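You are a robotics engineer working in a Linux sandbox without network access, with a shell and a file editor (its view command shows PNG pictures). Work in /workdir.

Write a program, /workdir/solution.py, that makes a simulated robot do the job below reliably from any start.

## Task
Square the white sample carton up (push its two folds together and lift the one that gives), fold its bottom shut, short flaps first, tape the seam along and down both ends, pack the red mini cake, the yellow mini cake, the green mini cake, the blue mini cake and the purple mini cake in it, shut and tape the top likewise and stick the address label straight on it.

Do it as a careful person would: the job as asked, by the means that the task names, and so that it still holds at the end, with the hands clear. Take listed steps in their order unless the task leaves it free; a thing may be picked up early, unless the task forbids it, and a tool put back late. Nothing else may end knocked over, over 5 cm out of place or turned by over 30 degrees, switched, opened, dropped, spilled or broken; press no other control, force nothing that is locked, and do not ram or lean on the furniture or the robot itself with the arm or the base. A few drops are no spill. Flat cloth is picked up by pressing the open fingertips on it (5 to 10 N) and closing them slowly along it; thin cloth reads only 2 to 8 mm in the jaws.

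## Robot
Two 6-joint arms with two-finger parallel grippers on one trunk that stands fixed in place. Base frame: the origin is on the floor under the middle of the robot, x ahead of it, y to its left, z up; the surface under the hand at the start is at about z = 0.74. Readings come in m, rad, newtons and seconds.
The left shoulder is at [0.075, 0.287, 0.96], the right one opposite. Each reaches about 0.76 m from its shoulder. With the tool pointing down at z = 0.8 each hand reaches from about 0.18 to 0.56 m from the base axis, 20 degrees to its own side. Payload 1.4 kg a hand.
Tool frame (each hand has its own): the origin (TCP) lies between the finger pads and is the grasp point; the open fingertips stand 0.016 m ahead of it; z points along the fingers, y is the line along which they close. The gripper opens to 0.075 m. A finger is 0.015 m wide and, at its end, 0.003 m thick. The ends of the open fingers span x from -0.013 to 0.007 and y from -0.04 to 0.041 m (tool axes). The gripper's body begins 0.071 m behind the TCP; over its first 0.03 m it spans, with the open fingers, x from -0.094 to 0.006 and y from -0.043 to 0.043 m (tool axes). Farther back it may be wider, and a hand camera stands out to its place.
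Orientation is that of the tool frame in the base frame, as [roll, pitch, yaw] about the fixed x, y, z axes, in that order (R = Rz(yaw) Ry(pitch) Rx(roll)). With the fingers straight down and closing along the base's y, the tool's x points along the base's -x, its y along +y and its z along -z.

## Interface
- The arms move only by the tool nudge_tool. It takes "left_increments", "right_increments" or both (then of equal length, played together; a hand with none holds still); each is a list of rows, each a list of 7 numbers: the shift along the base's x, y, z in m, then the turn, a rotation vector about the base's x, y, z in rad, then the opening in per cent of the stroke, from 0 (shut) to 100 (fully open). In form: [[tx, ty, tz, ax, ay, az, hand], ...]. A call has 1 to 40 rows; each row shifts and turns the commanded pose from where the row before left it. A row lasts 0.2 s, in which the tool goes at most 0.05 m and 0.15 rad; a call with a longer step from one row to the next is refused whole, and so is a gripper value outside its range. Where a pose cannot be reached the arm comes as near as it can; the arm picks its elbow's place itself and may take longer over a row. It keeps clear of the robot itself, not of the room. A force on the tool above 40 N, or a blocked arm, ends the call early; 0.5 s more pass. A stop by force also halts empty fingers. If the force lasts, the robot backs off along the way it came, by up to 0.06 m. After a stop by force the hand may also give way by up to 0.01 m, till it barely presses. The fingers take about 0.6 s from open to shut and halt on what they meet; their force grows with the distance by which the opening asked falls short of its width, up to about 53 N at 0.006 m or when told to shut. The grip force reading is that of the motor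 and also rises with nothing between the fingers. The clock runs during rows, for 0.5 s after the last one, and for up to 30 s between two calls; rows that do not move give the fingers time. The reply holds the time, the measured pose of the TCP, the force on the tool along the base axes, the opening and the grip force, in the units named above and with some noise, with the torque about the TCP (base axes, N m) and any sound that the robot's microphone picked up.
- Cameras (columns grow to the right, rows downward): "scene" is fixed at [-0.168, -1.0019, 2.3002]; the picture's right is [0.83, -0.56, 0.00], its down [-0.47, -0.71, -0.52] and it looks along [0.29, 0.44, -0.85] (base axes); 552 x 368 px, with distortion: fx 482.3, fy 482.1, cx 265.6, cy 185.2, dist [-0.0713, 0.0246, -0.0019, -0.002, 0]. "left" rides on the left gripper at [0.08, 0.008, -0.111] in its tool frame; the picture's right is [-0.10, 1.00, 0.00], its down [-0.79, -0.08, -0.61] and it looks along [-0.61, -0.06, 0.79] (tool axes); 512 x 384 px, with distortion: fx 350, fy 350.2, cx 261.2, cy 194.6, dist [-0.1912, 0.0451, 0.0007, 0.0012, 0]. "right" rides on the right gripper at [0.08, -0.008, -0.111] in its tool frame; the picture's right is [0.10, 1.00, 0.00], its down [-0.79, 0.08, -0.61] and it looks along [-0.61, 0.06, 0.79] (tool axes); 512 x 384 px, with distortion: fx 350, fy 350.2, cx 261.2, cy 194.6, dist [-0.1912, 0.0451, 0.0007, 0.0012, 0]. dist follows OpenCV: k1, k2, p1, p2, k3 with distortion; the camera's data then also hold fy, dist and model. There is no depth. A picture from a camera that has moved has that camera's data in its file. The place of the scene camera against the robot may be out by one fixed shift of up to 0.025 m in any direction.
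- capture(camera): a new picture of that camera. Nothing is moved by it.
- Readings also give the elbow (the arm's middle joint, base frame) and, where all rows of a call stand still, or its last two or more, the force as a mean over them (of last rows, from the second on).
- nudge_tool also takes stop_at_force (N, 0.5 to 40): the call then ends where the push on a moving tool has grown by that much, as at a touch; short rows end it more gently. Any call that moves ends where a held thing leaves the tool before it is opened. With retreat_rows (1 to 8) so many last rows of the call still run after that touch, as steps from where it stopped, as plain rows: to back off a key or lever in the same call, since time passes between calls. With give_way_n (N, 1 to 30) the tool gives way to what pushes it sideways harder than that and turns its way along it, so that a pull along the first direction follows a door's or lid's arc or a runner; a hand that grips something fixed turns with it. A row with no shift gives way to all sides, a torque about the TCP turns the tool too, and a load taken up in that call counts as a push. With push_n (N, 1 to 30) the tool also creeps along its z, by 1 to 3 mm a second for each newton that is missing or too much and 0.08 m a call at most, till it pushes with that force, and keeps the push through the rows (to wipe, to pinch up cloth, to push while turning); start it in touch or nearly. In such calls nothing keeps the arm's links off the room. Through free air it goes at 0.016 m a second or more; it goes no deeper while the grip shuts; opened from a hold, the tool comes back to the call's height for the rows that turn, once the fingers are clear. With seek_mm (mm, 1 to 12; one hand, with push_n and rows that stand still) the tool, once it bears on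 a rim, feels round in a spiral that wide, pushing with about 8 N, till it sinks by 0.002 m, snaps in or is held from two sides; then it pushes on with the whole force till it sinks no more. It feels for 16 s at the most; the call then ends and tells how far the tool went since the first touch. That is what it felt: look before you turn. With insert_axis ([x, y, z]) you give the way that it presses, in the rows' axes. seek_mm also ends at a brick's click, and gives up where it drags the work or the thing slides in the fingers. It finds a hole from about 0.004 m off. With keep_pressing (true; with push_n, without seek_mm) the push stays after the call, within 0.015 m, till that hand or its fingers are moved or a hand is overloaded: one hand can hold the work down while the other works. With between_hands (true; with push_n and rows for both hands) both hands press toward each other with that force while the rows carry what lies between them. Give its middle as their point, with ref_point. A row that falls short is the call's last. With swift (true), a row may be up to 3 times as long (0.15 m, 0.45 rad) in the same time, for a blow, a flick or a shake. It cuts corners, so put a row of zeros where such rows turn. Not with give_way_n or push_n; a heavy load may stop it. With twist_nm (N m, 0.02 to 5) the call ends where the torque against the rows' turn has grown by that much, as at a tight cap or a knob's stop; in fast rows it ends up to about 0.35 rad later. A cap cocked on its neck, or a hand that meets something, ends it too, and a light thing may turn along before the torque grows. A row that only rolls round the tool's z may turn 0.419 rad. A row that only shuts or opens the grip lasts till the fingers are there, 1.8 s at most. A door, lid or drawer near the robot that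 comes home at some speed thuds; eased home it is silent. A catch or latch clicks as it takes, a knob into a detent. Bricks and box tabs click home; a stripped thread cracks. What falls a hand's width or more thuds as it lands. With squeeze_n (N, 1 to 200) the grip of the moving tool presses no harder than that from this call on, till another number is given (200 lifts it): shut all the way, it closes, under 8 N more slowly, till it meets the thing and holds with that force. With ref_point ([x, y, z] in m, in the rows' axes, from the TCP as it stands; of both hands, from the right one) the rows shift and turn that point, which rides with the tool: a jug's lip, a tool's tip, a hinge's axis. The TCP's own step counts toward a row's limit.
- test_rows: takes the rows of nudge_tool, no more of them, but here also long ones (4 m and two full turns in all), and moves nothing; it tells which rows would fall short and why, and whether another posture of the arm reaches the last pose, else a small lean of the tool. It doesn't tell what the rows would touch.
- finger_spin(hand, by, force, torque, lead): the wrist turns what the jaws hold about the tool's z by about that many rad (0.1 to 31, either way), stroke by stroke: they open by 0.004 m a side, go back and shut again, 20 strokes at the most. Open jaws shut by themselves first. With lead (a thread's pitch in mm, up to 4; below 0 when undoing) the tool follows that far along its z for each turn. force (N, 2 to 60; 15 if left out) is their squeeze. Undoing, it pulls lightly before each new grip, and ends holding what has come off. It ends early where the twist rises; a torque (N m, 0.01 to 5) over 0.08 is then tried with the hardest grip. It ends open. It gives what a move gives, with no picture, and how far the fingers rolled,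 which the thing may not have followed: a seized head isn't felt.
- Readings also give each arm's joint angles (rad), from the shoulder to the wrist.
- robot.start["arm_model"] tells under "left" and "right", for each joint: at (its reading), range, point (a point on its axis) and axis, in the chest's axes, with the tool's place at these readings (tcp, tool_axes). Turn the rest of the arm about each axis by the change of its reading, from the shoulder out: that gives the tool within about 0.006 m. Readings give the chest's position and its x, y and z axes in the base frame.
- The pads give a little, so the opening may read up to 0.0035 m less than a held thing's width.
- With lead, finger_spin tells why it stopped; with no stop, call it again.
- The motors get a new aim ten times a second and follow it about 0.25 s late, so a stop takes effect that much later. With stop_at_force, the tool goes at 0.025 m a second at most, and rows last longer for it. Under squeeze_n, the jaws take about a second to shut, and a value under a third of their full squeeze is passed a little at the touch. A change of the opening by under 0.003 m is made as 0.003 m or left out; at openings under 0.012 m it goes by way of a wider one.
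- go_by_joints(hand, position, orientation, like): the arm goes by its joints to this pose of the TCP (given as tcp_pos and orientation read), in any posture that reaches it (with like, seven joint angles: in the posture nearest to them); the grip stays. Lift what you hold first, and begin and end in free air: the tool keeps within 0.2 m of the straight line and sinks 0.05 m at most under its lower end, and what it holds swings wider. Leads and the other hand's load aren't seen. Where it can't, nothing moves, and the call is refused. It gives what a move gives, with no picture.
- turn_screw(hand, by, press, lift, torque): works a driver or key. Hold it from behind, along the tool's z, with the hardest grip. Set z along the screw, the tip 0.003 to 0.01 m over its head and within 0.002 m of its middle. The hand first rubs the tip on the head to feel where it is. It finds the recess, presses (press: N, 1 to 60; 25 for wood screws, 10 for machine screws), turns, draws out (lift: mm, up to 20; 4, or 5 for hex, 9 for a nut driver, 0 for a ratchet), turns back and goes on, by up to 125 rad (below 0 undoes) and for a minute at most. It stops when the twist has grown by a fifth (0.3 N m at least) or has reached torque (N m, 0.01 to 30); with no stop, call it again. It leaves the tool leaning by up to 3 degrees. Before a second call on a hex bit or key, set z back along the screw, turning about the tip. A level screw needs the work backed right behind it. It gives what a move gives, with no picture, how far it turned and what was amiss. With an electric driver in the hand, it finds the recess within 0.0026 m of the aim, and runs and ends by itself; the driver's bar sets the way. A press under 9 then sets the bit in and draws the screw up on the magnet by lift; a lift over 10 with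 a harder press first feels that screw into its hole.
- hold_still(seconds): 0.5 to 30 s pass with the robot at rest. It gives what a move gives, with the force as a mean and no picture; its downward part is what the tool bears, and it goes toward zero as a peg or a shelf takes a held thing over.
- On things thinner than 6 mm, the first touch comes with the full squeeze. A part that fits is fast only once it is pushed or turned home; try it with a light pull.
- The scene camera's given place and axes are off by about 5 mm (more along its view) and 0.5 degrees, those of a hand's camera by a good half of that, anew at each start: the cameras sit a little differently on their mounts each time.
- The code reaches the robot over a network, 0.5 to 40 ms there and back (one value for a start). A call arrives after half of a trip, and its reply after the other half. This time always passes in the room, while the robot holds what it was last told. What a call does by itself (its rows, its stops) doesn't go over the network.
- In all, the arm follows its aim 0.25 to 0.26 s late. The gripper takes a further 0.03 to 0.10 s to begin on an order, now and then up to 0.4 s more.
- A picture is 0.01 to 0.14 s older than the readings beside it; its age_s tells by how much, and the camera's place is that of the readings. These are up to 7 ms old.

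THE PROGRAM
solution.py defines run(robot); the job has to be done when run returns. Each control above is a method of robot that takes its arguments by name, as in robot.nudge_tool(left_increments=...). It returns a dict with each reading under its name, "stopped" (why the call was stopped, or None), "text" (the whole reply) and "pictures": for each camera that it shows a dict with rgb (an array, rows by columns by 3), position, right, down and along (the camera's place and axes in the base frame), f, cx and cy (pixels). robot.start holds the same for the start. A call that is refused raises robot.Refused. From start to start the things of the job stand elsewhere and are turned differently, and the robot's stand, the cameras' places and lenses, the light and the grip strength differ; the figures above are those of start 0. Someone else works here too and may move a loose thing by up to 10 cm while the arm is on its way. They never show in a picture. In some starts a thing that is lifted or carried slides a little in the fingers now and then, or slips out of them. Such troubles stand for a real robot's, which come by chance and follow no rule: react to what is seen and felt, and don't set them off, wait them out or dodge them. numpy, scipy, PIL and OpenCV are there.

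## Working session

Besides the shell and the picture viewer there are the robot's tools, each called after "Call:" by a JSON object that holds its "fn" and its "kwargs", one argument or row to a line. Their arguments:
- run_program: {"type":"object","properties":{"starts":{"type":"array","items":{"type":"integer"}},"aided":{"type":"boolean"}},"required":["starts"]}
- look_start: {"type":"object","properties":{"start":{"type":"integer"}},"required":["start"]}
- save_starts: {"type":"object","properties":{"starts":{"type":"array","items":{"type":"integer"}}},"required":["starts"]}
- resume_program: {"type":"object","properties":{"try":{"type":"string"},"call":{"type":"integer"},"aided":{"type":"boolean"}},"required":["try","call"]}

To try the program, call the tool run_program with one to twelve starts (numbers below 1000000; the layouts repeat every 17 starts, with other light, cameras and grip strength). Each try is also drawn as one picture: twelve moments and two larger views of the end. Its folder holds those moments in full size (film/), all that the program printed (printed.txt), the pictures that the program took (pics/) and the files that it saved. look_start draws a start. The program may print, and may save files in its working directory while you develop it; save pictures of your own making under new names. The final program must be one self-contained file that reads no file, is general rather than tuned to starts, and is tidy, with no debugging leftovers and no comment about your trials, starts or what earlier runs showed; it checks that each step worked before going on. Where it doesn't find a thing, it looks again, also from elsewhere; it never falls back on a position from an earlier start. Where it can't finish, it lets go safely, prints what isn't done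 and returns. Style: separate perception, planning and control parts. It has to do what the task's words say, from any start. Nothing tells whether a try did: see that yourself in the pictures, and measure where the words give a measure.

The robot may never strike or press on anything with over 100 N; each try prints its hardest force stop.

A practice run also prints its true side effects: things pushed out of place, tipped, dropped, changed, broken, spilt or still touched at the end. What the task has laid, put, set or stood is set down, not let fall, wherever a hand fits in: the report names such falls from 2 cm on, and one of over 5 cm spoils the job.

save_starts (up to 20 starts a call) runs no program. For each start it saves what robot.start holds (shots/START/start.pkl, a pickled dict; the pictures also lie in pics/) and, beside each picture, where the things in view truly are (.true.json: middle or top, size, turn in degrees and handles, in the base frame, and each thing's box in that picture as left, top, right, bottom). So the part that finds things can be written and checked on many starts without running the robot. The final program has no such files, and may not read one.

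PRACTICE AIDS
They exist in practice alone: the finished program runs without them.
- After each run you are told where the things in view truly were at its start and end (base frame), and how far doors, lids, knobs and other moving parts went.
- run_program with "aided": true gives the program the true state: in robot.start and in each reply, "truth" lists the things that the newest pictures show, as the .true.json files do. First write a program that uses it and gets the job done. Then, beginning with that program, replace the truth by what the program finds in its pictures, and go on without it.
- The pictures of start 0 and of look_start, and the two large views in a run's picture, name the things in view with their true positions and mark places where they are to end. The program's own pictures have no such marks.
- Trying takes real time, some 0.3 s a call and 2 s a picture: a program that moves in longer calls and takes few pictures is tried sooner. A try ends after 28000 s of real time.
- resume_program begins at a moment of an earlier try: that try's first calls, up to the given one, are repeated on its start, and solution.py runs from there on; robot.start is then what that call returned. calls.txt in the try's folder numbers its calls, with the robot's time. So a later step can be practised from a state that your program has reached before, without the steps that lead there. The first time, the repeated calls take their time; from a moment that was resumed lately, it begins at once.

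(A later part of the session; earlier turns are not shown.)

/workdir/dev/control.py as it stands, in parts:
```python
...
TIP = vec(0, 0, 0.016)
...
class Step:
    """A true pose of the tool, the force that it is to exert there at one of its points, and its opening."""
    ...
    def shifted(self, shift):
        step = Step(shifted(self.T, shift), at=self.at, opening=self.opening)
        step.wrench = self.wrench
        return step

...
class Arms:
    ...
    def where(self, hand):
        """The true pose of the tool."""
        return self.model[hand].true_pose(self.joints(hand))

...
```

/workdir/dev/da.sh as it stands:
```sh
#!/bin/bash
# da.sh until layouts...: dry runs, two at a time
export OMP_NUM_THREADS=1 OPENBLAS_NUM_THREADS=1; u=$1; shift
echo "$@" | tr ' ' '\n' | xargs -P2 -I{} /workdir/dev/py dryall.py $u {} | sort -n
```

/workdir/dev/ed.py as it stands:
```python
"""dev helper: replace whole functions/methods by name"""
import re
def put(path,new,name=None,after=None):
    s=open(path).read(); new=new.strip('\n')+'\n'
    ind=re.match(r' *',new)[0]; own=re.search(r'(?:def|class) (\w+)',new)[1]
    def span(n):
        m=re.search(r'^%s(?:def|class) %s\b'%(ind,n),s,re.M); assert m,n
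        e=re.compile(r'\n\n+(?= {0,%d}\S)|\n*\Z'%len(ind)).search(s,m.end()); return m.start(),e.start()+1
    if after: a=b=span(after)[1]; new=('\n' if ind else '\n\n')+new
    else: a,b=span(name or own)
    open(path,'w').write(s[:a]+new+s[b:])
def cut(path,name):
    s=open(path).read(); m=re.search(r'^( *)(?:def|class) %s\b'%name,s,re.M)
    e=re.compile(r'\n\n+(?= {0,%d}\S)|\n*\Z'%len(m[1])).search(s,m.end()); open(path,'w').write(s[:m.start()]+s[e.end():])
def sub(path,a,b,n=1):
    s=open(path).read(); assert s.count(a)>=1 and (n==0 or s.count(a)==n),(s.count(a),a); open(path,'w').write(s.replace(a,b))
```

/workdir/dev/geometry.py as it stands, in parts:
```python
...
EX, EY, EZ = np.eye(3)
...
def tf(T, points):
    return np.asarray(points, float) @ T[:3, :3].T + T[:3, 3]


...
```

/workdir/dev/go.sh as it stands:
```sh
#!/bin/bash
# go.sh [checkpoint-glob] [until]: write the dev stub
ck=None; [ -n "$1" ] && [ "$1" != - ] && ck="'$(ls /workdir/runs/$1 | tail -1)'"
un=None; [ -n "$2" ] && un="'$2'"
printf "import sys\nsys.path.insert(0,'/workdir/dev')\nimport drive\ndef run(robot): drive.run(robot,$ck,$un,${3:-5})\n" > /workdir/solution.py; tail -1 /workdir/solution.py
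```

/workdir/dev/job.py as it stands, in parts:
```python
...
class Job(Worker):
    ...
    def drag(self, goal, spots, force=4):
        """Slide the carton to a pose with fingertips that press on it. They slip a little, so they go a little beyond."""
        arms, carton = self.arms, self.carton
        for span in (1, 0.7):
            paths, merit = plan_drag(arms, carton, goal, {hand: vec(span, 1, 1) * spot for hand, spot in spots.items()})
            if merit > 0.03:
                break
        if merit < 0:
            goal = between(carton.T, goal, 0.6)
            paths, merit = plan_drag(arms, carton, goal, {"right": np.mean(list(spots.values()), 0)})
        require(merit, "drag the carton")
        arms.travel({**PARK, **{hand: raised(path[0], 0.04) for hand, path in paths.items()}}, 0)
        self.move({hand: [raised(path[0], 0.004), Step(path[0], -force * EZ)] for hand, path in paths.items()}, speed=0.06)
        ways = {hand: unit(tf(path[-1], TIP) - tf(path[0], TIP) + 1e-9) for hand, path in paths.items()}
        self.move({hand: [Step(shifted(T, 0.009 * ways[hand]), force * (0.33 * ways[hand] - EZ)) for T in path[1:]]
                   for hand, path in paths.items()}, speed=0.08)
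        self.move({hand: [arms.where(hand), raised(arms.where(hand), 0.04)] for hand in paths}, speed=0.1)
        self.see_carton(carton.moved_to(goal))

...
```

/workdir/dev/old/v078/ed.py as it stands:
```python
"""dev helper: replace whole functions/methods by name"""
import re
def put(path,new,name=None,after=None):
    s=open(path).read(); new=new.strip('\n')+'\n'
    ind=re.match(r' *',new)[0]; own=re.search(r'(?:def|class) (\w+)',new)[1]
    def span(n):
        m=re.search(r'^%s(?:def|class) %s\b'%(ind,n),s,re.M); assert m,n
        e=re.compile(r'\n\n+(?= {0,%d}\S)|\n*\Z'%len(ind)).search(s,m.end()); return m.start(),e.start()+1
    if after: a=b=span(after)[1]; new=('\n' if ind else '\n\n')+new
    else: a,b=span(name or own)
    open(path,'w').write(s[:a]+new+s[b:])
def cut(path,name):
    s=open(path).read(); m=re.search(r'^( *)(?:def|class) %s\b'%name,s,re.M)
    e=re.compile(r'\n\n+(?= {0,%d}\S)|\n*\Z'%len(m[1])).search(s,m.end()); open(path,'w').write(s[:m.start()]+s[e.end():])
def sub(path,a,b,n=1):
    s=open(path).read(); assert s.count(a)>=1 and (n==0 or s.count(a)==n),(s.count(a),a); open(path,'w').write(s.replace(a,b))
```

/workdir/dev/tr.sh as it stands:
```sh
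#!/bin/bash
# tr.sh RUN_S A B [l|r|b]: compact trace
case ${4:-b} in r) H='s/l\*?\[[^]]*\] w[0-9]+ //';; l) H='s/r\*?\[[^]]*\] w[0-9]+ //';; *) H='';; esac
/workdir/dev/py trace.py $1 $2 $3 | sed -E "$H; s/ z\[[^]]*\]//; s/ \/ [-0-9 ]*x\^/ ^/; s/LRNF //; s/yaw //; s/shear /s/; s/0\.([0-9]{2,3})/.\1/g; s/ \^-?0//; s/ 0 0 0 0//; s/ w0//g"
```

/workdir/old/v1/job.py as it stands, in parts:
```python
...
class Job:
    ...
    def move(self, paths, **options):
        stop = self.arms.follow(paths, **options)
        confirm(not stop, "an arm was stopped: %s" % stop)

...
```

```bash
cd /workdir/dev; export OMP_NUM_THREADS=1 OPENBLAS_NUM_THREADS=1; ./tr.sh 89_336 64 113 b | cut -c1-120; cat control.py; cat mover.py
```

```text
64 l*[417 226 808] w75 r[246 -448 1057] w75 [.53 -.252 .747] -48.3 s88.0
65 l*[417 227 808] w75 r[246 -448 1057] w75 [.53 -.252 .747] -48.3 s88.0
66 l*[432 -138 792] r*[605 -335 796] [.53 -.251 .748] -47.9 s88.0
67 l*[427 -132 746] r*[599 -337 748] [.53 -.251 .748] -48.0 s88.0
68 l*[470 -77 745] r*[458 -346 749] [.487 -.236 .748] -81.0 s88.0
69 l*[466 -76 774] r*[456 -344 785] [.487 -.236 .748] -81.0 s88.0
70 l*[344 -79 928] w75 r*[315 -253 972] w75 [.487 -.236 .748] -81.0 s88.0
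71 l[344 -79 928] w75 r[315 -253 972] w75 [.487 -.236 .748] -81.0 s88.0
74 l*[460 -89 794] r*[502 -346 794] [.487 -.236 .748] -81.0 s88.0
75 l*[456 -84 747] r*[501 -347 750] [.487 -.236 .748] -81.0 s88.0
76 l*[456 -79 746] r*[469 -348 750] [.478 -.236 .748] -84.2 s88.0
77 l*[451 -78 777] r*[463 -346 780] [.478 -.236 .748] -84.2 s88.0
78 l*[388 -57 923] w75 r*[354 -308 981] w75 [.478 -.236 .748] -84.2 s88.0
79 l[388 -57 924] w75 r[354 -309 981] w75 [.478 -.236 .748] -84.2 s88.0
82 l*[464 -87 798] r*[487 -344 794] [.478 -.236 .748] -84.2 s88.0
83 l*[457 -80 747] r*[489 -345 749] [.478 -.236 .748] -84.2 s88.0
84 l*[455 -82 745] r*[474 -348 750] [.473 -.238 .748] -85.7 s88.0
85 l*[453 -79 775] r*[469 -346 780] [.473 -.238 .748] -85.6 s88.0
86 l*[386 -58 925] w75 r*[355 -312 979] w75 [.473 -.238 .748] -85.6 s88.0
87 l[386 -58 925] w75 r[356 -312 980] w75 [.473 -.238 .748] -85.6 s88.0
90 l*[460 -87 794] r*[477 -346 794] [.473 -.238 .748] -85.6 s88.0
91 l*[455 -81 746] r*[480 -347 749] [.473 -.238 .748] -85.6 s88.0
92 l*[456 -80 746] r*[477 -348 750] [.473 -.238 .748] -85.6 s88.0
93 l*[453 -78 774] r*[472 -346 781] [.473 -.238 .748] -85.9 s88.0
94 l*[387 -56 926] w75 r*[358 -313 979] w75 [.473 -.238 .748] -85.9 s88.0
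95 l[387 -56 926] w75 r[358 -313 979] w75 [.473 -.238 .748] -85.9 s88.0
98 l*[459 -86 794] r*[476 -349 794] [.473 -.238 .748] -85.9 s88.0
99 l*[458 -82 747] r*[477 -348 749] [.473 -.238 .748] -85.9 s88.0
100 l*[456 -83 745] r*[472 -350 750] [.472 -.238 .748] -86.1 s88.0
101 l*[452 -79 771] r*[466 -349 783] [.472 -.238 .748] -86.1 s88.0
102 l*[385 -55 923] w75 r*[354 -310 979] w75 [.472 -.238 .748] -86.1 s88.0
103 l[385 -55 924] w75 r[354 -310 979] w75 [.472 -.238 .748] -86.1 s88.0
106 l*[460 -88 797] r*[475 -347 795] [.472 -.238 .748] -86.1 s88.0
107 l*[455 -81 746] r*[475 -347 749] [.472 -.238 .748] -86.1 s88.0
108 l*[456 -78 745] r*[471 -347 750] [.472 -.238 .748] -86.1 s88.0
109 l*[453 -76 773] r*[467 -346 782] [.471 -.238 .748] -86.6 s88.0
110 l*[386 -56 925] w75 r*[356 -313 981] w74 [.471 -.238 .748] -86.6 s88.0
111 l[386 -56 924] w75 r[356 -313 981] w74 [.471 -.238 .748] -86.6 s88.0
from views import *


# =====================================================================================
# Control: moving the arms
# =====================================================================================
STROKE = 0.075
TIP = vec(0, 0, 0.016)
STIFFNESS = vec(80, 80, 80, 10, 10, 10)
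LEANS = np.array([expm(unit(axis) * angle * DEG) for angle in (3, 6, 10, 15, 22) for axis in itertools.product((0, -1, 1), repeat=3) if any(axis)])


class Step:
    """A true pose of the tool, the force that it is to exert there at one of its points, and its opening."""

    def __init__(self, T, force=(0, 0, 0), at=TIP, opening=None, torque=(0, 0, 0)):
        self.T, self.at, self.opening = T, at, opening
        self.wrench = np.r_[force, cross(T[:3, :3] @ at, force) + torque]

    def shifted(self, shift):
        step = Step(shifted(self.T, shift), at=self.at, opening=self.opening)
        step.wrench = self.wrench
        return step

    def toward(self, other, part):
        step = Step(moved(self.T, difference(self.T, other.T) * part), opening=self.opening + (other.opening - self.opening) * part)
        step.wrench = self.wrench + (other.wrench - self.wrench) * part
        return step


def poses_at(points, attitudes, held=TIP):
    """Poses by (point, attitude) that bring a point of the tool to each of the points."""
    T = np.tile(np.eye(4), (len(points), len(attitudes), 1, 1))
    T[..., :3, :3], T[..., :3, 3] = attitudes, np.asarray(points)[:, None] - attitudes @ held
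    return T


def jacobian(hand, q):
    T, places, axes = chain(hand, q)
    return np.c_[np.cross(axes, T[:3, 3] - places), axes].T


class Arms:
    """Both arms, moved in true coordinates through their calibrated models."""

    def __init__(self, robot):
        self.robot = robot
        self.reading = robot.start
        self.model = {hand: ArmModel(hand) for hand in SIDE}
        self.aim, self.goal, self.bias = {}, {}, {hand: np.zeros(3) for hand in SIDE}
        self.adrift = set()
        self.barred = {hand: [] for hand in SIDE}  # postures at which the robot has guarded its body
        for hand in SIDE:
            self.stay(hand, STROKE)

    def stay(self, hand, opening=None):
        """Take the place where the hand has got to as its aim."""
        self.aim[hand] = self.read_pose(hand)
        self.goal[hand] = Step(self.where(hand), opening=self.goal[hand].opening if opening is None else opening)

    def adopt(self, models):
        self.model = models
        for hand in SIDE:
            self.goal[hand].T = models[hand].true_pose(inverse(hand, self.aim[hand]))

    def joints(self, hand):
        return np.delete(np.array(self.reading[hand + "_joint angles"], float), 2)

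    def read_pose(self, hand):
        return pose(self.reading[hand + "_tcp_pos"], Rotation.from_euler("xyz", self.reading[hand + "_orientation"]).as_matrix())

    def where(self, hand):
        """The true pose of the tool."""
        return self.model[hand].true_pose(self.joints(hand))

    def aimed(self, hand):
        return self.goal[hand].T

    def width(self, hand):
        return self.reading[hand + "_grip_width"]

    def look(self, hand):
        return View(self.robot.capture(camera=hand)["pictures"][hand], hand, self.joints(hand), self.model[hand])

    def within_reach(self, hand, T, at=TIP):
        """The pose, or if that is beyond reach, the one least turned about a point of the tool that is not."""
        if self.model[hand].margin(T) > -0.01:
            return T
        poses = poses_at([tf(T, at)], LEANS @ T[:3, :3], at)[0]
        return poses[np.argmax(np.minimum(self.model[hand].margin(poses), 0))]

    def command_joints(self, hand, step):
        q = self.model[hand].joints_for(step.T)
        if min((q - JOINT_LOW).min(), (JOINT_HIGH - q).min()) < -0.12:
            raise Failure("a pose is beyond the reach of the %s arm" % hand)
        mass, centre = self.model[hand].load
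        q = q + jacobian(hand, q).T @ (step.wrench + Step(step.T, 9.81 * mass * EZ, centre).wrench) / STIFFNESS
        return np.clip(q, JOINT_LOW + 0.002, JOINT_HIGH - 0.002)

    def command_for(self, hand, step):
        return forward(hand, self.command_joints(hand, step))

    def commands_for(self, steps):
        """Pairs (commanded pose, step) for each hand, with more of them where a row would be too long."""
        commands = {hand: [(self.aim[hand], None)] for hand in steps}
        for row in zip(*steps.values()):
            changes = [difference(commands[hand][-1][0], self.command_for(hand, step)) for hand, step in zip(steps, row)]
            parts = 1 + int(max(max(norm(d[:3]) / 0.049, norm(d[3:]) / 0.148) for d in changes))
            for hand, step, d in zip(steps, row, changes):
                commands[hand] += [(moved(commands[hand][-1][0], d * (k + 1) / parts), step) for k in range(parts)]
        return {hand: pairs[1:] for hand, pairs in commands.items()}

    def was_stopped(self, reply):
        """Take in the reply to a move. A stop makes both hands stay where they are."""
        self.reading = reply
        for hand in SIDE if reply["stopped"] else ():
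            self.stay(hand)
            self.adrift.add(hand)
        return reply["stopped"]

    def play(self, steps, **options):
        """Send equally long lists of steps, one per hand. Returns why the motion was cut short, or None."""
        commands = self.commands_for(steps)
        for first in range(0, max(map(len, commands.values())), 40):
            arguments = dict(options)
            for hand in steps:
                rows = arguments[hand + "_increments"] = []
                for T, step in commands[hand][first:first + 40]:
                    rows.append(difference(self.aim[hand], T).tolist() + [100 * min(1, max(0, step.opening / STROKE))])
                    self.aim[hand], self.goal[hand] = T, step
            if self.was_stopped(self.robot.nudge_tool(**arguments)):
                return self.reading["stopped"]
            short = re.search(r"out of reach[^\n]*?row (\d+)[^\n]*", self.reading["text"])
            if short:
                self.adrift.update(steps)
                for hand in steps:
                    self.aim[hand], self.goal[hand] = commands[hand][first + int(short[1]) - 1]
                    if re.search(hand + " hand out of reach[^\n]*body", self.reading["text"]):
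                        self.barred[hand].append(inverse(hand, self.aim[hand]))
                return short[0]
        return None

    def follow(self, paths, speed=0.12, turn=0.5, rest=0, **options):
        """Lead each hand through its poses or steps, all hands in step, at up to speed (m/s) and turn (rad/s)."""
        count = max(map(len, paths.values()))
        paths = {hand: [self.goal[hand]] + [s if isinstance(s, Step) else Step(s) for s in list(path) + [path[-1]] * (count - len(path))]
                 for hand, path in paths.items()}
        seconds = np.full(count, 1e-6)
        for hand, path in paths.items():
            for k, (a, b) in enumerate(zip(path, path[1:])):
                b.T, b.opening = self.within_reach(hand, b.T, b.at), a.opening if b.opening is None else b.opening
                d, sent = difference(a.T, b.T), difference(self.command_for(hand, a), self.command_for(hand, b))
                seconds[k] = max(seconds[k], norm(d[:3]) / speed, norm(d[3:]) / turn, norm(sent[:3]) / 0.21, norm(sent[3:]) / 0.64,
                                 norm(b.wrench[:3] - a.wrench[:3]) / 15, abs(b.opening - a.opening) / 0.125)
        clock = np.r_[0, np.cumsum(seconds)]
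        rows = int(np.ceil(clock[-1] / 0.2))
        places = np.interp(np.r_[np.arange(1, rows + 1) / rows, [1] * rest] * clock[-1], clock, np.arange(count + 1))
        return self.play({hand: [path[k].toward(path[k + 1], place - k) for place in places for k in [min(int(place), count - 1)]]
                          for hand, path in paths.items()}, **options)

    def go(self, hand, *path, **options):
        return self.follow({hand: path}, **options)

    def postures_along(self, hand, postures, count=40):
        """Evenly spaced postures from the present one through the given ones."""
        postures = [self.model[hand].joints_for(self.aimed(hand))] + list(postures)
        knots = np.r_[0, np.cumsum([np.abs(b - a).max() + 1e-9 for a, b in zip(postures, postures[1:])])]
        return np.array([np.interp(np.linspace(0, knots[-1], count + 1)[1:], knots, joint) for joint in np.transpose(postures)]).T

    def swing(self, routes, opening=None, speed=0.21, turn=0.64):
        """Move by the joints through lists of postures, both hands at once."""
        paths = {}
        for hand, postures in routes.items():
            along, self.bias[hand] = self.postures_along(hand, postures), np.zeros(3)
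            start, end = self.goal[hand].opening, (opening or {}).get(hand, self.goal[hand].opening)
            paths[hand] = [Step(self.model[hand].true_pose(q), opening=width) for q, width in zip(along, np.linspace(start, end, len(along)))]
        return self.follow(paths, speed, turn)

    def jump(self, hand, q, goal=None):
        """A quick move through free air to joint readings. After it the commanded pose is known for sure."""
        T = forward(hand, q)
        reply = self.robot.go_by_joints(hand=hand, position=T[:3, 3].tolist(), like=np.insert(q, 2, 0).tolist(),
                                        orientation=Rotation.from_matrix(T[:3, :3]).as_euler("xyz").tolist())
        self.aim[hand], self.goal[hand] = T, goal or Step(self.model[hand].true_pose(q), opening=self.goal[hand].opening)
        self.adrift.discard(hand)
        return self.was_stopped(reply)

    def heard(self, sound):
        return sound in str(self.reading.get("heard"))

    def grip(self, hand, opening, rows=3, **options):
        step = self.goal[hand].toward(self.goal[hand], 0)
        step.opening = opening
        return self.play({hand: [step] * rows}, **options)

    def rest(self, seconds=0.5):
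        self.reading = self.robot.hold_still(seconds=seconds)

    def settle(self, targets, tolerance=0.0015, tries=3):
        """Make up for the joints' friction till the tools truly stand at their targets."""
        for _ in range(tries):
            errors = {hand: difference(self.where(hand), T) for hand, T in targets.items()}
            off = {hand: d for hand, d in errors.items() if norm(d[:3]) > tolerance or norm(d[3:]) > 10 * tolerance}
            if not off:
                break
            self.follow({hand: [moved(self.aimed(hand), 0.8 * d)] for hand, d in off.items()})

    def track(self, legs, free=np.eye(3), gain=0.6, meanwhile=None, sliding=False, **options):
        """Follow legs of steps, one leg a call, and make up along the free directions for where the tools fall short.
        Another hand may take plain steps meanwhile. If sliding, what is between the fingers may leave them."""
        for leg in legs:
            for hand in leg:
                self.bias[hand] = self.bias[hand] @ np.transpose(free) @ free
            paths = {**{hand: [step.shifted(self.bias[hand]) for step in steps] for hand, steps in leg.items()}, **(meanwhile or {})}
            stop = self.follow(paths, **options)
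            if sliding and "left the tool" in str(stop):
                stop = self.follow(paths, **options)
            if stop:
                raise Failure("an arm was stopped: %s" % stop)
            for hand, steps in leg.items():
                short = tf(steps[-1].T, steps[-1].at) - tf(self.where(hand), steps[-1].at)
                self.bias[hand] = np.clip(self.bias[hand] + gain * (short @ np.transpose(free)) @ free, -0.03, 0.03)
from search import *


PARK = {"left": vec(-0.5, -0.3, 1.7, 1.3, 1.57, 0), "right": vec(-0.7, -0.3, 1.7, 1.3, 1.57, 0)}
NOTHING = np.zeros((0, 4))


class Mover(Arms):
    """Arms that find their own way among the known things."""

    def __init__(self, robot):
        super().__init__(robot)
        self.things = {"table": TABLE, "trunk": TRUNK}
        self.held = {hand: NOTHING for hand in SIDE}
        self.leeway = 0.0  # merit that is granted to every pose

    def blocks(self, without=()):
        return [block for name, thing in self.things.items() if name not in without for block in thing.blocks()]

    @contextlib.contextmanager
    def supposing(self, changes):
        """Plan as if the named things were as given; None stands for gone."""
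        known = self.things
        self.things = {name: thing for name, thing in {**known, **changes}.items() if thing}
        try:
            yield
        finally:
            self.things = known

    def shape(self, hand, opening=None):
        return np.vstack([hand_balls(hand, self.goal[hand].opening if opening is None else opening), self.held[hand]])

    def posture(self, hand):
        return self.model[hand].joints_for(self.aimed(hand))

    def spheres(self, hand, poses, opening=None):
        return arm_balls(self.model[hand], self.model[hand].rough_joints(np.asarray(poses)), self.shape(hand, opening))

    def body(self, hand):
        """Spheres round the arm as it stands, without its load."""
        return arm_balls(self.model[hand], self.joints(hand), hand_balls(hand, self.goal[hand].opening))

    def commanded_spheres(self, hand, steps, opening):
        return arm_balls(self.model[hand], [self.command_joints(hand, step) for step in steps], hand_balls(hand, opening))

    def room(self, hand, opening=None, without=(), alone=False):
        other = OTHER[hand]
        return Room(self.model[hand], self.shape(hand, opening), self.blocks(without), None if alone else self.spheres(other, self.aimed(other)))

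    def merits(self, hand, poses, opening=None, without=(), touched=(), alone=True, ends=2):
        """How roomy each pose is: the least of joint margin (rad) and clearance (dm).
        The fingers' ends count for nothing, and the hand may come close to the touched blocks."""
        poses = np.asarray(poses)
        postures = self.model[hand].rough_joints(poses.reshape(-1, 4, 4))
        merits = np.min([joint_margin(postures)] + [0.6 * np.abs(postures - q).max(1) - 0.04 for q in self.barred[hand]], 0)
        reached = merits > -0.05 - self.leeway
        if reached.any():
            room = self.room(hand, opening, without, alone)
            room.in_hand = room.in_hand[ends:]
            room_merits = 10 * room.clearance(postures[reached])
            if touched:
                room_merits = np.minimum(room_merits, 0.05 + 20 * gaps(*arm_balls(room.model, postures[reached], room.in_hand), touched))
            merits[reached] = np.minimum(merits[reached], room_merits)
        return merits.reshape(poses.shape[:-2]) + self.leeway

    def way(self, hand, target, opening):
        q = self.model[hand].joints_for(self.within_reach(hand, target)) if np.ndim(target) == 2 else target
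        if joint_margin(q) < -0.1:
            raise Failure("a pose is beyond the reach of the %s arm" % hand)
        shunned = self.blocks(set(self.things) - {"carton"})
        return self.room(hand, max(self.goal[hand].opening, opening)).route(self.posture(hand), q, shunned)

    def travel(self, targets, opening=None, **options):
        """Move hands to postures or poses, round whatever is in the way; both at once where they stay well apart."""
        opening = {hand: self.goal[hand].opening if opening is None else opening[hand] if isinstance(opening, dict) else opening for hand in targets}
        waiting = list(targets)
        while waiting:
            routes = {hand: route for hand in waiting for route in [self.way(hand, targets[hand], opening[hand])] if route}
            if not routes:
                stuck = OTHER[waiting[0]]
                if len(waiting) < 2 or norm(self.posture(stuck) - PARK[stuck]) < 0.01:
                    raise Failure("the %s arm has no free way" % waiting[0])
                self.travel({stuck: PARK[stuck]})
                continue
            if len(routes) == 2:
                a, b = (arm_balls(self.model[hand], self.postures_along(hand, routes[hand]), self.shape(hand, STROKE)) for hand in SIDE)
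                if min(gaps_between((a[0][i], a[1]), (b[0][j], b[1])).min() for i, j in (np.s_[5:, :-5], np.s_[:, :], np.s_[:-5, 5:])) < 0.03:
                    del routes["left"]
            stop = self.swing(routes, opening, **options)
            if stop:
                raise Failure("an arm was stopped on its way: %s" % stop)
            waiting = [hand for hand in waiting if hand not in routes]
        for hand in self.adrift & set(targets):
            with contextlib.suppress(self.robot.Refused):
                self.jump(hand, inverse(hand, self.aim[hand]), self.goal[hand])

    def take(self, hand, spheres, mass=0.0, centre=(0, 0, 0)):
        """From now on the hand carries these spheres and this mass, given in the tool frame."""
        self.held[hand], self.model[hand].load = spheres, (mass, np.asarray(centre, float))

    def let_go(self, hand, opening):
        """Open the hand where it is, with no push left in the arm that would throw it down."""
        self.take(hand, NOTHING)
        self.play({hand: [Step(raised(self.where(hand), 0.002), opening=opening)] * 3})
```

```bash
cd /workdir/dev; export OMP_NUM_THREADS=1 OPENBLAS_NUM_THREADS=1; cat > /tmp/e.py <<'E'
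from ed import *
sub('job.py','''        """Slide the carton to a pose with fingertips that press on it. They slip a little, so they go a little beyond."""
        arms, carton = self.arms, self.carton
''','''        """Slide the carton to a pose with fingertips that press on it. They aim beyond it, and farther if they stay short."""
        def pushing(hand, T, beyond):
            return Step(shifted(T, beyond * ways[hand]), force * (0.33 * ways[hand] - EZ))

        arms, carton = self.arms, self.carton
''')
sub('job.py','''        self.move({hand: [Step(shifted(T, 0.009 * ways[hand]), force * (0.33 * ways[hand] - EZ)) for T in path[1:]]
                   for hand, path in paths.items()}, speed=0.08)
''','''        self.move({hand: [pushing(hand, T, 0.009) for T in path[1:]] for hand, path in paths.items()}, speed=0.08)
        for beyond in (0.018, 0.027):
            short = [hand for hand, path in paths.items() if (tf(path[-1], TIP) - tf(arms.where(hand), TIP)) @ ways[hand] > 0.005]
            if short:
                self.move({hand: [pushing(hand, paths[hand][-1], beyond)] for hand in short}, speed=0.05)
''')
E
./py /tmp/e.py; ./da.sh - 3 13 2>&1 | tail -8; ./go.sh -
```

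```text
3 gun [ 0.46 -0.62] 13 carton [ 0.37 -0.21] -87 986s bottom: slide the carton 0.08; take the tape gun 0.04 | yellow: pack the yellow cake 0.09 | top: take the tape gun 0.04
13 gun [ 0.56 -0.57] 4 carton [ 0.47 -0.19] -48 1048s bottom: move the tape gun 0.09; slide the carton 0.08; take the tape gun 0.09 | yellow: pack the yellow cake 0.09 | top: take the tape gun 0.09
def run(robot): drive.run(robot,None,None,5)
```

Call:
{"fn": "run_program", "kwargs": {
  "starts": [338,339,340,341,342,345,346,347,350,351,352,353],
  "aided": true
}}

```text
start 338: the program ran to its end; ended at 1278 s after 722 calls; force stops 0; side effects: none; picture: runs/090_start338/film.png
truly, at the start (base frame, m): mini cake middle [0.332, 0.266, 0.76], turned -66.0 degrees; white sample carton inside top [0.268, -0.191, 0.828], turned -97.0 degrees; mini cake middle [0.253, -0.013, 0.76], turned -125.0 degrees; mini cake middle [0.227, 0.13, 0.76], turned 151.0 degrees; mini cake middle [0.362, 0.134, 0.76], turned -94.0 degrees; mini cake middle [0.359, 0.034, 0.76], turned -30.0 degrees; address label middle [0.463, 0.167, 0.815], turned -81.0 degrees; white sample carton left wall middle [0.316, -0.162, 0.749], turned to 2.0 degrees (shut 90.0, open 0.0); white sample carton left top flap middle [0.406, -0.173, 0.749], turned to 0.0 degrees (shut 90.0, open 0.0); white sample carton front top flap middle [0.405, -0.208, 0.742], turned to 0.0 degrees (shut 90.0, open 0.0); white sample carton left bottom flap middle [0.227, -0.151, 0.749], turned to 0.0 degrees (shut 90.0, open 0.0); white sample carton front bottom flap middle [0.219, -0.185, 0.742], turned to 0.0 degrees (shut 90.0, open 0.0); white sample carton back wall middle [0.291, -0.365, 0.752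], turned to 178.0 degrees (shut 90.0, open 0.0); white sample carton back top flap middle [0.385, -0.377, 0.752], turned to 0.0 degrees (shut 90.0, open 0.0); white sample carton back bottom flap middle [0.198, -0.354, 0.752], turned to 0.0 degrees (shut 90.0, open 0.0); leaflet middle [0.74, -0.194, 0.873], turned -89.0 degrees
truly, at the end (base frame, m): white sample carton middle [0.513, -0.169, 0.792], turned -54.0 degrees; address label middle [0.433, -0.207, 0.845], turned -144.0 degrees; white sample carton back top flap middle [0.41, -0.249, 0.843], turned to 90.2 degrees (shut 90.0, open 0.0); white sample carton back wall middle [0.375, -0.274, 0.792], turned to 91.3 degrees (shut 90.0, open 0.0); white sample carton right top flap middle [0.49, -0.286, 0.839], turned to 90.0 degrees (shut 90.0, open 0.0); white sample carton left top flap middle [0.399, -0.157, 0.839], turned to 90.0 degrees (shut 90.0, open 0.0); white sample carton right wall middle [0.516, -0.32, 0.792], turned to 88.7 degrees (shut 90.0, open 0.0); white sample carton front top flap middle [0.479, -0.194, 0.843], turned to 90.2 degrees (shut 90.0, open 0.0); red tape gun middle [0.512, -0.542, 0.769], turned 0.0 degrees; label feeder middle [0.489, 0.171, 0.777], turned -81.0 degrees
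truly, parts that move: white sample carton left wall turns from 90 (shut) to 0 (open) degrees: 2 at the start, 2 to 135 on the way, 88.7 at the end; white sample carton left top flap turns from 90 (shut) to 0 (open) degrees: 0 at the start, -0.6 to 102.6 on the way, 90 at the end; white sample carton front top flap turns from 90 (shut) to 0 (open) degrees: 0 at the start, -52.2 to 90.3 on the way, 90.2 at the end; white sample carton left bottom flap turns from 90 (shut) to 0 (open) degrees: 0 at the start, -0.4 to 103.2 on the way, 89.7 at the end; white sample carton front bottom flap turns from 90 (shut) to 0 (open) degrees: 0 at the start, -53.4 to 90.3 on the way, 90 at the end; white sample carton back wall turns from 90 (shut) to 0 (open) degrees: 178 at the start, 45 to 178 on the way, 91.3 at the end; white sample carton back top flap turns from 90 (shut) to 0 (open) degrees: 0 at the start, -52.6 to 90.3 on the way, 90.2 at the end; white sample carton back bottom flap turns from 90 (shut) to 0 (open) degrees: 0 at the start, -42.8 to 90.3 on the way, 90 at the end
reached end

start 339: the program ran to its end; ended at 1393 s after 768 calls; force stops 0; side effects: none; picture: runs/090_start339/film.png
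truly, at the start (base frame, m): white sample carton middle [0.49, -0.29, 0.742], turned -87.0 degrees; mini cake middle [0.456, 0.11, 0.76], turned -114.0 degrees; white sample carton inside top [0.446, -0.292, 0.828], turned -87.0 degrees; mini cake middle [0.398, -0.107, 0.76], turned -101.0 degrees; mini cake middle [0.483, 0.245, 0.76], turned -121.0 degrees; mini cake middle [0.393, 0.022, 0.76], turned -87.0 degrees; mini cake middle [0.512, -0.111, 0.76], turned 98.0 degrees; address label middle [0.589, 0.03, 0.815], turned -69.0 degrees; white sample carton left bottom flap middle [0.398, -0.26, 0.749], turned to 0.0 degrees (shut 90.0, open 0.0); white sample carton front bottom flap middle [0.396, -0.295, 0.742], turned to 0.0 degrees (shut 90.0, open 0.0); white sample carton left wall middle [0.488, -0.255, 0.749], turned to 2.0 degrees (shut 90.0, open 0.0); white sample carton left top flap middle [0.578, -0.249, 0.749], turned to 0.0 degrees (shut 90.0, open 0.0); white sample carton back bottom flap middle [0.407, -0.465, 0.752], turned to 0.0 degrees (shut 90.0, open 0.0); white sample carton front top flap middle [0.584, -0.284, 0.742], turned to 0.0 degrees (shut 90.0, open 0.0); white sample carton back wall middle [0.5, -0.459, 0.752], turned to 178.0 degrees (shut 90.0, open 0.0); white sample carton back top flap middle [0.594, -0.454, 0.752], turned to 0.0 degrees (shut 90.0, open 0.0)
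truly, at the end (base frame, m): white sample carton middle [0.522, -0.166, 0.792], turned -54.0 degrees; address label middle [0.444, -0.202, 0.845], turned -143.0 degrees; white sample carton back top flap middle [0.417, -0.243, 0.843], turned to 90.2 degrees (shut 90.0, open 0.0); white sample carton back wall middle [0.382, -0.269, 0.792], turned to 90.0 degrees (shut 90.0, open 0.0); white sample carton right top flap middle [0.499, -0.281, 0.839], turned to 90.0 degrees (shut 90.0, open 0.0); white sample carton left top flap middle [0.406, -0.154, 0.839], turned to 90.0 degrees (shut 90.0, open 0.0); white sample carton right wall middle [0.524, -0.316, 0.792], turned to 90.0 degrees (shut 90.0, open 0.0); white sample carton front top flap middle [0.487, -0.192, 0.843], turned to 90.2 degrees (shut 90.0, open 0.0)
truly, parts that move: white sample carton left bottom flap turns from 90 (shut) to 0 (open) degrees: 0 at the start, -0.4 to 100.6 on the way, 89.7 at the end; white sample carton front bottom flap turns from 90 (shut) to 0 (open) degrees: 0 at the start, -53.3 to 90.3 on the way, 90 at the end; white sample carton left wall turns from 90 (shut) to 0 (open) degrees: 2 at the start, 2 to 135 on the way, 90 at the end; white sample carton left top flap turns from 90 (shut) to 0 (open) degrees: 0 at the start, 0 to 100.2 on the way, 90 at the end; white sample carton back bottom flap turns from 90 (shut) to 0 (open) degrees: 0 at the start, -42.9 to 90.3 on the way, 90 at the end; white sample carton front top flap turns from 90 (shut) to 0 (open) degrees: 0 at the start, -43.3 to 90.3 on the way, 90.2 at the end; white sample carton back wall turns from 90 (shut) to 0 (open) degrees: 178 at the start, 45 to 178 on the way, 90 at the end; white sample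 carton back top flap turns from 90 (shut) to 0 (open) degrees: 0 at the start, -53.1 to 90.3 on the way, 90.2 at the end
reached end

start 340: the program ran to its end; ended at 1262 s after 692 calls; force stops 0; side effects: none; picture: runs/090_start340/film.png
truly, at the start (base frame, m): white sample carton middle [0.352, -0.234, 0.742], turned -110.0 degrees; mini cake middle [0.302, 0.277, 0.76], turned -38.0 degrees; white sample carton inside top [0.311, -0.218, 0.828], turned -110.0 degrees; mini cake middle [0.262, 0.041, 0.76], turned -45.0 degrees; mini cake middle [0.376, -0.052, 0.76], turned 84.0 degrees; mini cake middle [0.437, 0.163, 0.76], turned -39.0 degrees; mini cake middle [0.333, 0.132, 0.76], turned -127.0 degrees; address label middle [0.555, -0.042, 0.815], turned -113.0 degrees; white sample carton left wall middle [0.365, -0.201, 0.749], turned to 2.0 degrees (shut 90.0, open 0.0); white sample carton left bottom flap middle [0.28, -0.17, 0.749], turned to 0.0 degrees (shut 90.0, open 0.0); white sample carton front bottom flap middle [0.264, -0.201, 0.742], turned to 0.0 degrees (shut 90.0, open 0.0); white sample carton left top flap middle [0.449, -0.232, 0.749], turned to 0.0 degrees (shut 90.0, open 0.0); white sample carton front top flap middle [0.44, -0.267, 0.742], turned to 0.0 degrees (shut 90.0, open 0.0); white sample carton back wall middle [0.293, -0.393, 0.752], turned to 178.0 degrees (shut 90.0, open 0.0); white sample carton back bottom flap middle [0.205, -0.36, 0.752], turned to 0.0 degrees (shut 90.0, open 0.0); white sample carton back top flap middle [0.381, -0.426, 0.752], turned to 0.0 degrees (shut 90.0, open 0.0)
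truly, at the end (base frame, m): white sample carton middle [0.509, -0.171, 0.792], turned -54.0 degrees; address label middle [0.43, -0.211, 0.845], turned -143.0 degrees; white sample carton back top flap middle [0.406, -0.251, 0.843], turned to 90.2 degrees (shut 90.0, open 0.0); white sample carton back wall middle [0.371, -0.276, 0.792], turned to 90.9 degrees (shut 90.0, open 0.0); white sample carton right top flap middle [0.486, -0.287, 0.839], turned to 90.0 degrees (shut 90.0, open 0.0); red tape gun middle [0.399, -0.65, 0.769], turned 2.0 degrees; white sample carton left top flap middle [0.394, -0.16, 0.839], turned to 89.9 degrees (shut 90.0, open 0.0); white sample carton right wall middle [0.512, -0.322, 0.792], turned to 89.1 degrees (shut 90.0, open 0.0); white sample carton front top flap middle [0.474, -0.197, 0.843], turned to 90.2 degrees (shut 90.0, open 0.0)
truly, parts that move: white sample carton left wall turns from 90 (shut) to 0 (open) degrees: 2 at the start, 2 to 135 on the way, 89 at the end; white sample carton left bottom flap turns from 90 (shut) to 0 (open) degrees: 0 at the start, -0.3 to 100.5 on the way, 89.7 at the end; white sample carton front bottom flap turns from 90 (shut) to 0 (open) degrees: 0 at the start, -53 to 90.3 on the way, 90 at the end; white sample carton left top flap turns from 90 (shut) to 0 (open) degrees: 0 at the start, -1 to 102.3 on the way, 89.9 at the end; white sample carton front top flap turns from 90 (shut) to 0 (open) degrees: 0 at the start, -52.3 to 90.3 on the way, 90.2 at the end; white sample carton back wall turns from 90 (shut) to 0 (open) degrees: 178 at the start, 45 to 178 on the way, 90.9 at the end; white sample carton back bottom flap turns from 90 (shut) to 0 (open) degrees: 0 at the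 start, -42.5 to 90.3 on the way, 90 at the end; white sample carton back top flap turns from 90 (shut) to 0 (open) degrees: 0 at the start, -53 to 90.3 on the way, 90.2 at the end
reached end

start 341: the program ran to its end; ended at 447 s after 273 calls; force stops 0; side effects: none; picture: runs/090_start341/film.png
truly, at the start (base frame, m): white sample carton middle [0.523, -0.15, 0.742], turned -87.0 degrees; mini cake middle [0.572, 0.283, 0.76], turned 4.0 degrees; white sample carton inside top [0.479, -0.153, 0.828], turned -87.0 degrees; mini cake middle [0.436, 0.159, 0.76], turned -23.0 degrees; mini cake middle [0.446, 0.062, 0.76], turned -95.0 degrees; mini cake middle [0.595, 0.198, 0.76], turned -27.0 degrees; mini cake middle [0.588, 0.034, 0.76], turned -5.0 degrees; address label middle [0.712, 0.004, 0.815], turned -69.0 degrees; white sample carton left bottom flap middle [0.431, -0.12, 0.749], turned to 0.0 degrees (shut 90.0, open 0.0); white sample carton front bottom flap middle [0.429, -0.156, 0.742], turned to 0.0 degrees (shut 90.0, open 0.0); white sample carton left wall middle [0.521, -0.115, 0.749], turned to 2.0 degrees (shut 90.0, open 0.0); white sample carton back bottom flap middle [0.439, -0.325, 0.752], turned to 0.0 degrees (shut 90.0, open 0.0); white sample carton right bottom flap middle [0.445, -0.36, 0.745], turned to -0.0 degrees (shut 90.0, open 0.0); white sample carton back wall middle [0.532, -0.32, 0.752], turned to 178.0 degrees (shut 90.0, open 0.0); white sample carton left top flap middle [0.611, -0.11, 0.749], turned to 0.0 degrees (shut 90.0, open 0.0); white sample carton front top flap middle [0.617, -0.145, 0.742], turned to 0.0 degrees (shut 90.0, open 0.0)
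truly, at the end (base frame, m): white sample carton middle [0.446, 0.106, 0.773], turned -81.0 degrees; mini cake middle [0.572, 0.283, 0.76], turned 4.0 degrees; white sample carton inside top [0.405, 0.076, 0.857], turned -81.0 degrees; mini cake middle [0.387, 0.219, 0.76], turned -78.0 degrees; mini cake middle [0.46, 0.184, 0.76], turned -121.0 degrees; mini cake middle [0.595, 0.198, 0.76], turned -27.0 degrees; address label middle [0.712, 0.004, 0.815], turned -69.0 degrees; white sample carton left bottom flap middle [0.352, 0.121, 0.807], turned to 0.0 degrees (shut 90.0, open 0.0); white sample carton left wall middle [0.441, 0.136, 0.808], turned to 14.9 degrees (shut 90.0, open 0.0); white sample carton back bottom flap middle [0.38, -0.078, 0.776], turned to 0.2 degrees (shut 90.0, open 0.0); white sample carton front bottom flap middle [0.353, 0.091, 0.773], turned to 0.8 degrees (shut 90.0, open 0.0); white sample carton left top flap middle [0.53, 0.15, 0.807], turned to 0.5 degrees (shut 90.0, open 0.0); white sample carton right bottom flap middle [0.389, -0.107, 0.742], turned to 0.1 degrees (shut 90.0, open 0.0); white sample carton back wall middle [0.473, -0.063, 0.777], turned to 165.1 degrees (shut 90.0, open 0.0); white sample carton front top flap middle [0.539, 0.12, 0.773], turned to 0.4 degrees (shut 90.0, open 0.0); white sample carton back top flap middle [0.566, -0.048, 0.776], turned to 0.2 degrees (shut 90.0, open 0.0)
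truly, parts that move: white sample carton left bottom flap turns from 90 (shut) to 0 (open) degrees: 0 at the start, 0 to 0 on the way, 0 at the end; white sample carton front bottom flap turns from 90 (shut) to 0 (open) degrees: 0 at the start, 0 to 0.8 on the way, 0.8 at the end; white sample carton left wall turns from 90 (shut) to 0 (open) degrees: 2 at the start, 2 to 98.6 on the way, 14.9 at the end; white sample carton back bottom flap turns from 90 (shut) to 0 (open) degrees: 0 at the start, 0 to 0.2 on the way, 0.2 at the end; white sample carton right bottom flap turns from 90 (shut) to 0 (open) degrees: -0 at the start, -0 to 0.1 on the way, 0.1 at the end; white sample carton back wall turns from 90 (shut) to 0 (open) degrees: 178 at the start, 81.4 to 178 on the way, 165.1 at the end; white sample carton left top flap turns from 90 (shut) to 0 (open) degrees: 0 at the start, 0 to 2.1 on the way, 0.5 at the end; white sample carton front top flap turns from 90 (shut) to 0 (open) degrees: 0 at the start, 0 to 0.4 on the way, 0.4 at the end
Trouble: the carton is not square.
Trouble: the green cake is gone from its place.
Trouble: the carton is not square.
Trouble: the carton is not square.
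Trouble: the carton is not square.
FAILED 273 upend Stop()

start 342: the program ran to its end; ended at 1312 s after 757 calls; force stops 0; side effects: none; picture: runs/090_start342/film.png
truly, at the start (base frame, m): white sample carton middle [0.429, -0.158, 0.742], turned -62.0 degrees; mini cake middle [0.357, 0.211, 0.76], turned 75.0 degrees; white sample carton inside top [0.389, -0.179, 0.828], turned -62.0 degrees; mini cake middle [0.449, 0.257, 0.76], turned 110.0 degrees; mini cake middle [0.302, 0.042, 0.76], turned 172.0 degrees; mini cake middle [0.493, 0.066, 0.76], turned 116.0 degrees; mini cake middle [0.385, 0.06, 0.76], turned -89.0 degrees; address label middle [0.599, 0.064, 0.815], turned -105.0 degrees; white sample carton left bottom flap middle [0.333, -0.169, 0.749], turned to 0.0 degrees (shut 90.0, open 0.0); white sample carton front bottom flap middle [0.346, -0.202, 0.742], turned to 0.0 degrees (shut 90.0, open 0.0); white sample carton left wall middle [0.412, -0.127, 0.749], turned to 2.0 degrees (shut 90.0, open 0.0); white sample carton left top flap middle [0.492, -0.085, 0.749], turned to 0.0 degrees (shut 90.0, open 0.0); white sample carton front top flap middle [0.512, -0.114, 0.742], turned to 0.0 degrees (shut 90.0, open 0.0); white sample carton back bottom flap middle [0.425, -0.352, 0.752], turned to 0.0 degrees (shut 90.0, open 0.0); white sample carton back wall middle [0.508, -0.308, 0.752], turned to 178.0 degrees (shut 90.0, open 0.0); white sample carton right bottom flap middle [0.445, -0.381, 0.745], turned to -0.0 degrees (shut 90.0, open 0.0)
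truly, at the end (base frame, m): white sample carton middle [0.524, -0.169, 0.792], turned -53.0 degrees; address label middle [0.443, -0.207, 0.845], turned -140.0 degrees; white sample carton back top flap middle [0.42, -0.248, 0.843], turned to 90.2 degrees (shut 90.0, open 0.0); white sample carton back wall middle [0.385, -0.274, 0.792], turned to 90.4 degrees (shut 90.0, open 0.0); white sample carton right top flap middle [0.502, -0.285, 0.839], turned to 90.0 degrees (shut 90.0, open 0.0); white sample carton left top flap middle [0.408, -0.159, 0.839], turned to 90.0 degrees (shut 90.0, open 0.0); white sample carton right wall middle [0.527, -0.319, 0.792], turned to 89.6 degrees (shut 90.0, open 0.0); white sample carton front top flap middle [0.489, -0.195, 0.843], turned to 90.2 degrees (shut 90.0, open 0.0)
truly, parts that move: white sample carton left bottom flap turns from 90 (shut) to 0 (open) degrees: 0 at the start, 0 to 104.8 on the way, 89.7 at the end; white sample carton front bottom flap turns from 90 (shut) to 0 (open) degrees: 0 at the start, -53.6 to 90.3 on the way, 90 at the end; white sample carton left wall turns from 90 (shut) to 0 (open) degrees: 2 at the start, 2 to 135 on the way, 89.6 at the end; white sample carton left top flap turns from 90 (shut) to 0 (open) degrees: 0 at the start, -2.3 to 103.1 on the way, 90 at the end; white sample carton front top flap turns from 90 (shut) to 0 (open) degrees: 0 at the start, -52.7 to 90.3 on the way, 90.2 at the end; white sample carton back bottom flap turns from 90 (shut) to 0 (open) degrees: 0 at the start, -43 to 90.3 on the way, 90 at the end; white sample carton back wall turns from 90 (shut) to 0 (open) degrees: 178 at the start, 45 to 178 on the way, 90.4 at the end; white sample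 carton right bottom flap turns from 90 (shut) to 0 (open) degrees: -0 at the start, -0 to 151.3 on the way, 89.7 at the end
reached end

start 345: the program ran to its end; ended at 1358 s after 775 calls; force stops 0; side effects: none; picture: runs/090_start345/film.png
truly, at the start (base frame, m): mini cake middle [0.39, 0.066, 0.76], turned 1.0 degrees; white sample carton inside top [0.507, -0.232, 0.828], turned -110.0 degrees; mini cake middle [0.657, 0.171, 0.76], turned 126.0 degrees; mini cake middle [0.385, -0.093, 0.76], turned -87.0 degrees; mini cake middle [0.557, 0.041, 0.76], turned -45.0 degrees; mini cake middle [0.519, -0.05, 0.76], turned 107.0 degrees; address label middle [0.673, -0.009, 0.815], turned -82.0 degrees; white sample carton left bottom flap middle [0.476, -0.183, 0.749], turned to 0.0 degrees (shut 90.0, open 0.0); white sample carton front bottom flap middle [0.461, -0.215, 0.742], turned to 0.0 degrees (shut 90.0, open 0.0); white sample carton back bottom flap middle [0.403, -0.375, 0.752], turned to 0.0 degrees (shut 90.0, open 0.0); white sample carton left wall middle [0.561, -0.214, 0.749], turned to 2.0 degrees (shut 90.0, open 0.0); white sample carton right bottom flap middle [0.395, -0.41, 0.745], turned to -0.0 degrees (shut 90.0, open 0.0); white sample carton back wall middle [0.492, -0.407, 0.752], turned to 178.0 degrees (shut 90.0, open 0.0); white sample carton right wall middle [0.48, -0.44, 0.745], turned to 2.0 degrees (shut 90.0, open 0.0); white sample carton left top flap middle [0.645, -0.244, 0.749], turned to 0.0 degrees (shut 90.0, open 0.0)
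truly, at the end (base frame, m): white sample carton middle [0.532, -0.178, 0.792], turned -54.0 degrees; address label middle [0.453, -0.212, 0.845], turned -141.0 degrees; white sample carton back top flap middle [0.427, -0.255, 0.843], turned to 90.2 degrees (shut 90.0, open 0.0); white sample carton back wall middle [0.392, -0.281, 0.792], turned to 89.9 degrees (shut 90.0, open 0.0); white sample carton right top flap middle [0.509, -0.293, 0.839], turned to 90.0 degrees (shut 90.0, open 0.0); white sample carton left top flap middle [0.415, -0.166, 0.839], turned to 90.0 degrees (shut 90.0, open 0.0); white sample carton right wall middle [0.534, -0.328, 0.792], turned to 90.1 degrees (shut 90.0, open 0.0); white sample carton front top flap middle [0.497, -0.204, 0.843], turned to 90.2 degrees (shut 90.0, open 0.0)
truly, parts that move: white sample carton left bottom flap turns from 90 (shut) to 0 (open) degrees: 0 at the start, 0 to 102.3 on the way, 89.7 at the end; white sample carton front bottom flap turns from 90 (shut) to 0 (open) degrees: 0 at the start, -53.2 to 90.3 on the way, 90 at the end; white sample carton back bottom flap turns from 90 (shut) to 0 (open) degrees: 0 at the start, -52.5 to 90.3 on the way, 90 at the end; white sample carton left wall turns from 90 (shut) to 0 (open) degrees: 2 at the start, 2 to 135 on the way, 90.1 at the end; white sample carton right bottom flap turns from 90 (shut) to 0 (open) degrees: -0 at the start, -1 to 152.5 on the way, 89.7 at the end; white sample carton back wall turns from 90 (shut) to 0 (open) degrees: 178 at the start, 45 to 178 on the way, 89.9 at the end; white sample carton right wall turns from 90 (shut) to 0 (open) degrees: 2 at the start, 2 to 135 on the way, 90.1 at the end; white sample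 carton left top flap turns from 90 (shut) to 0 (open) degrees: 0 at the start, 0 to 101.2 on the way, 90 at the end
reached end

start 346: the program ran to its end; ended at 1292 s after 739 calls; force stops 0; side effects: none; picture: runs/090_start346/film.png
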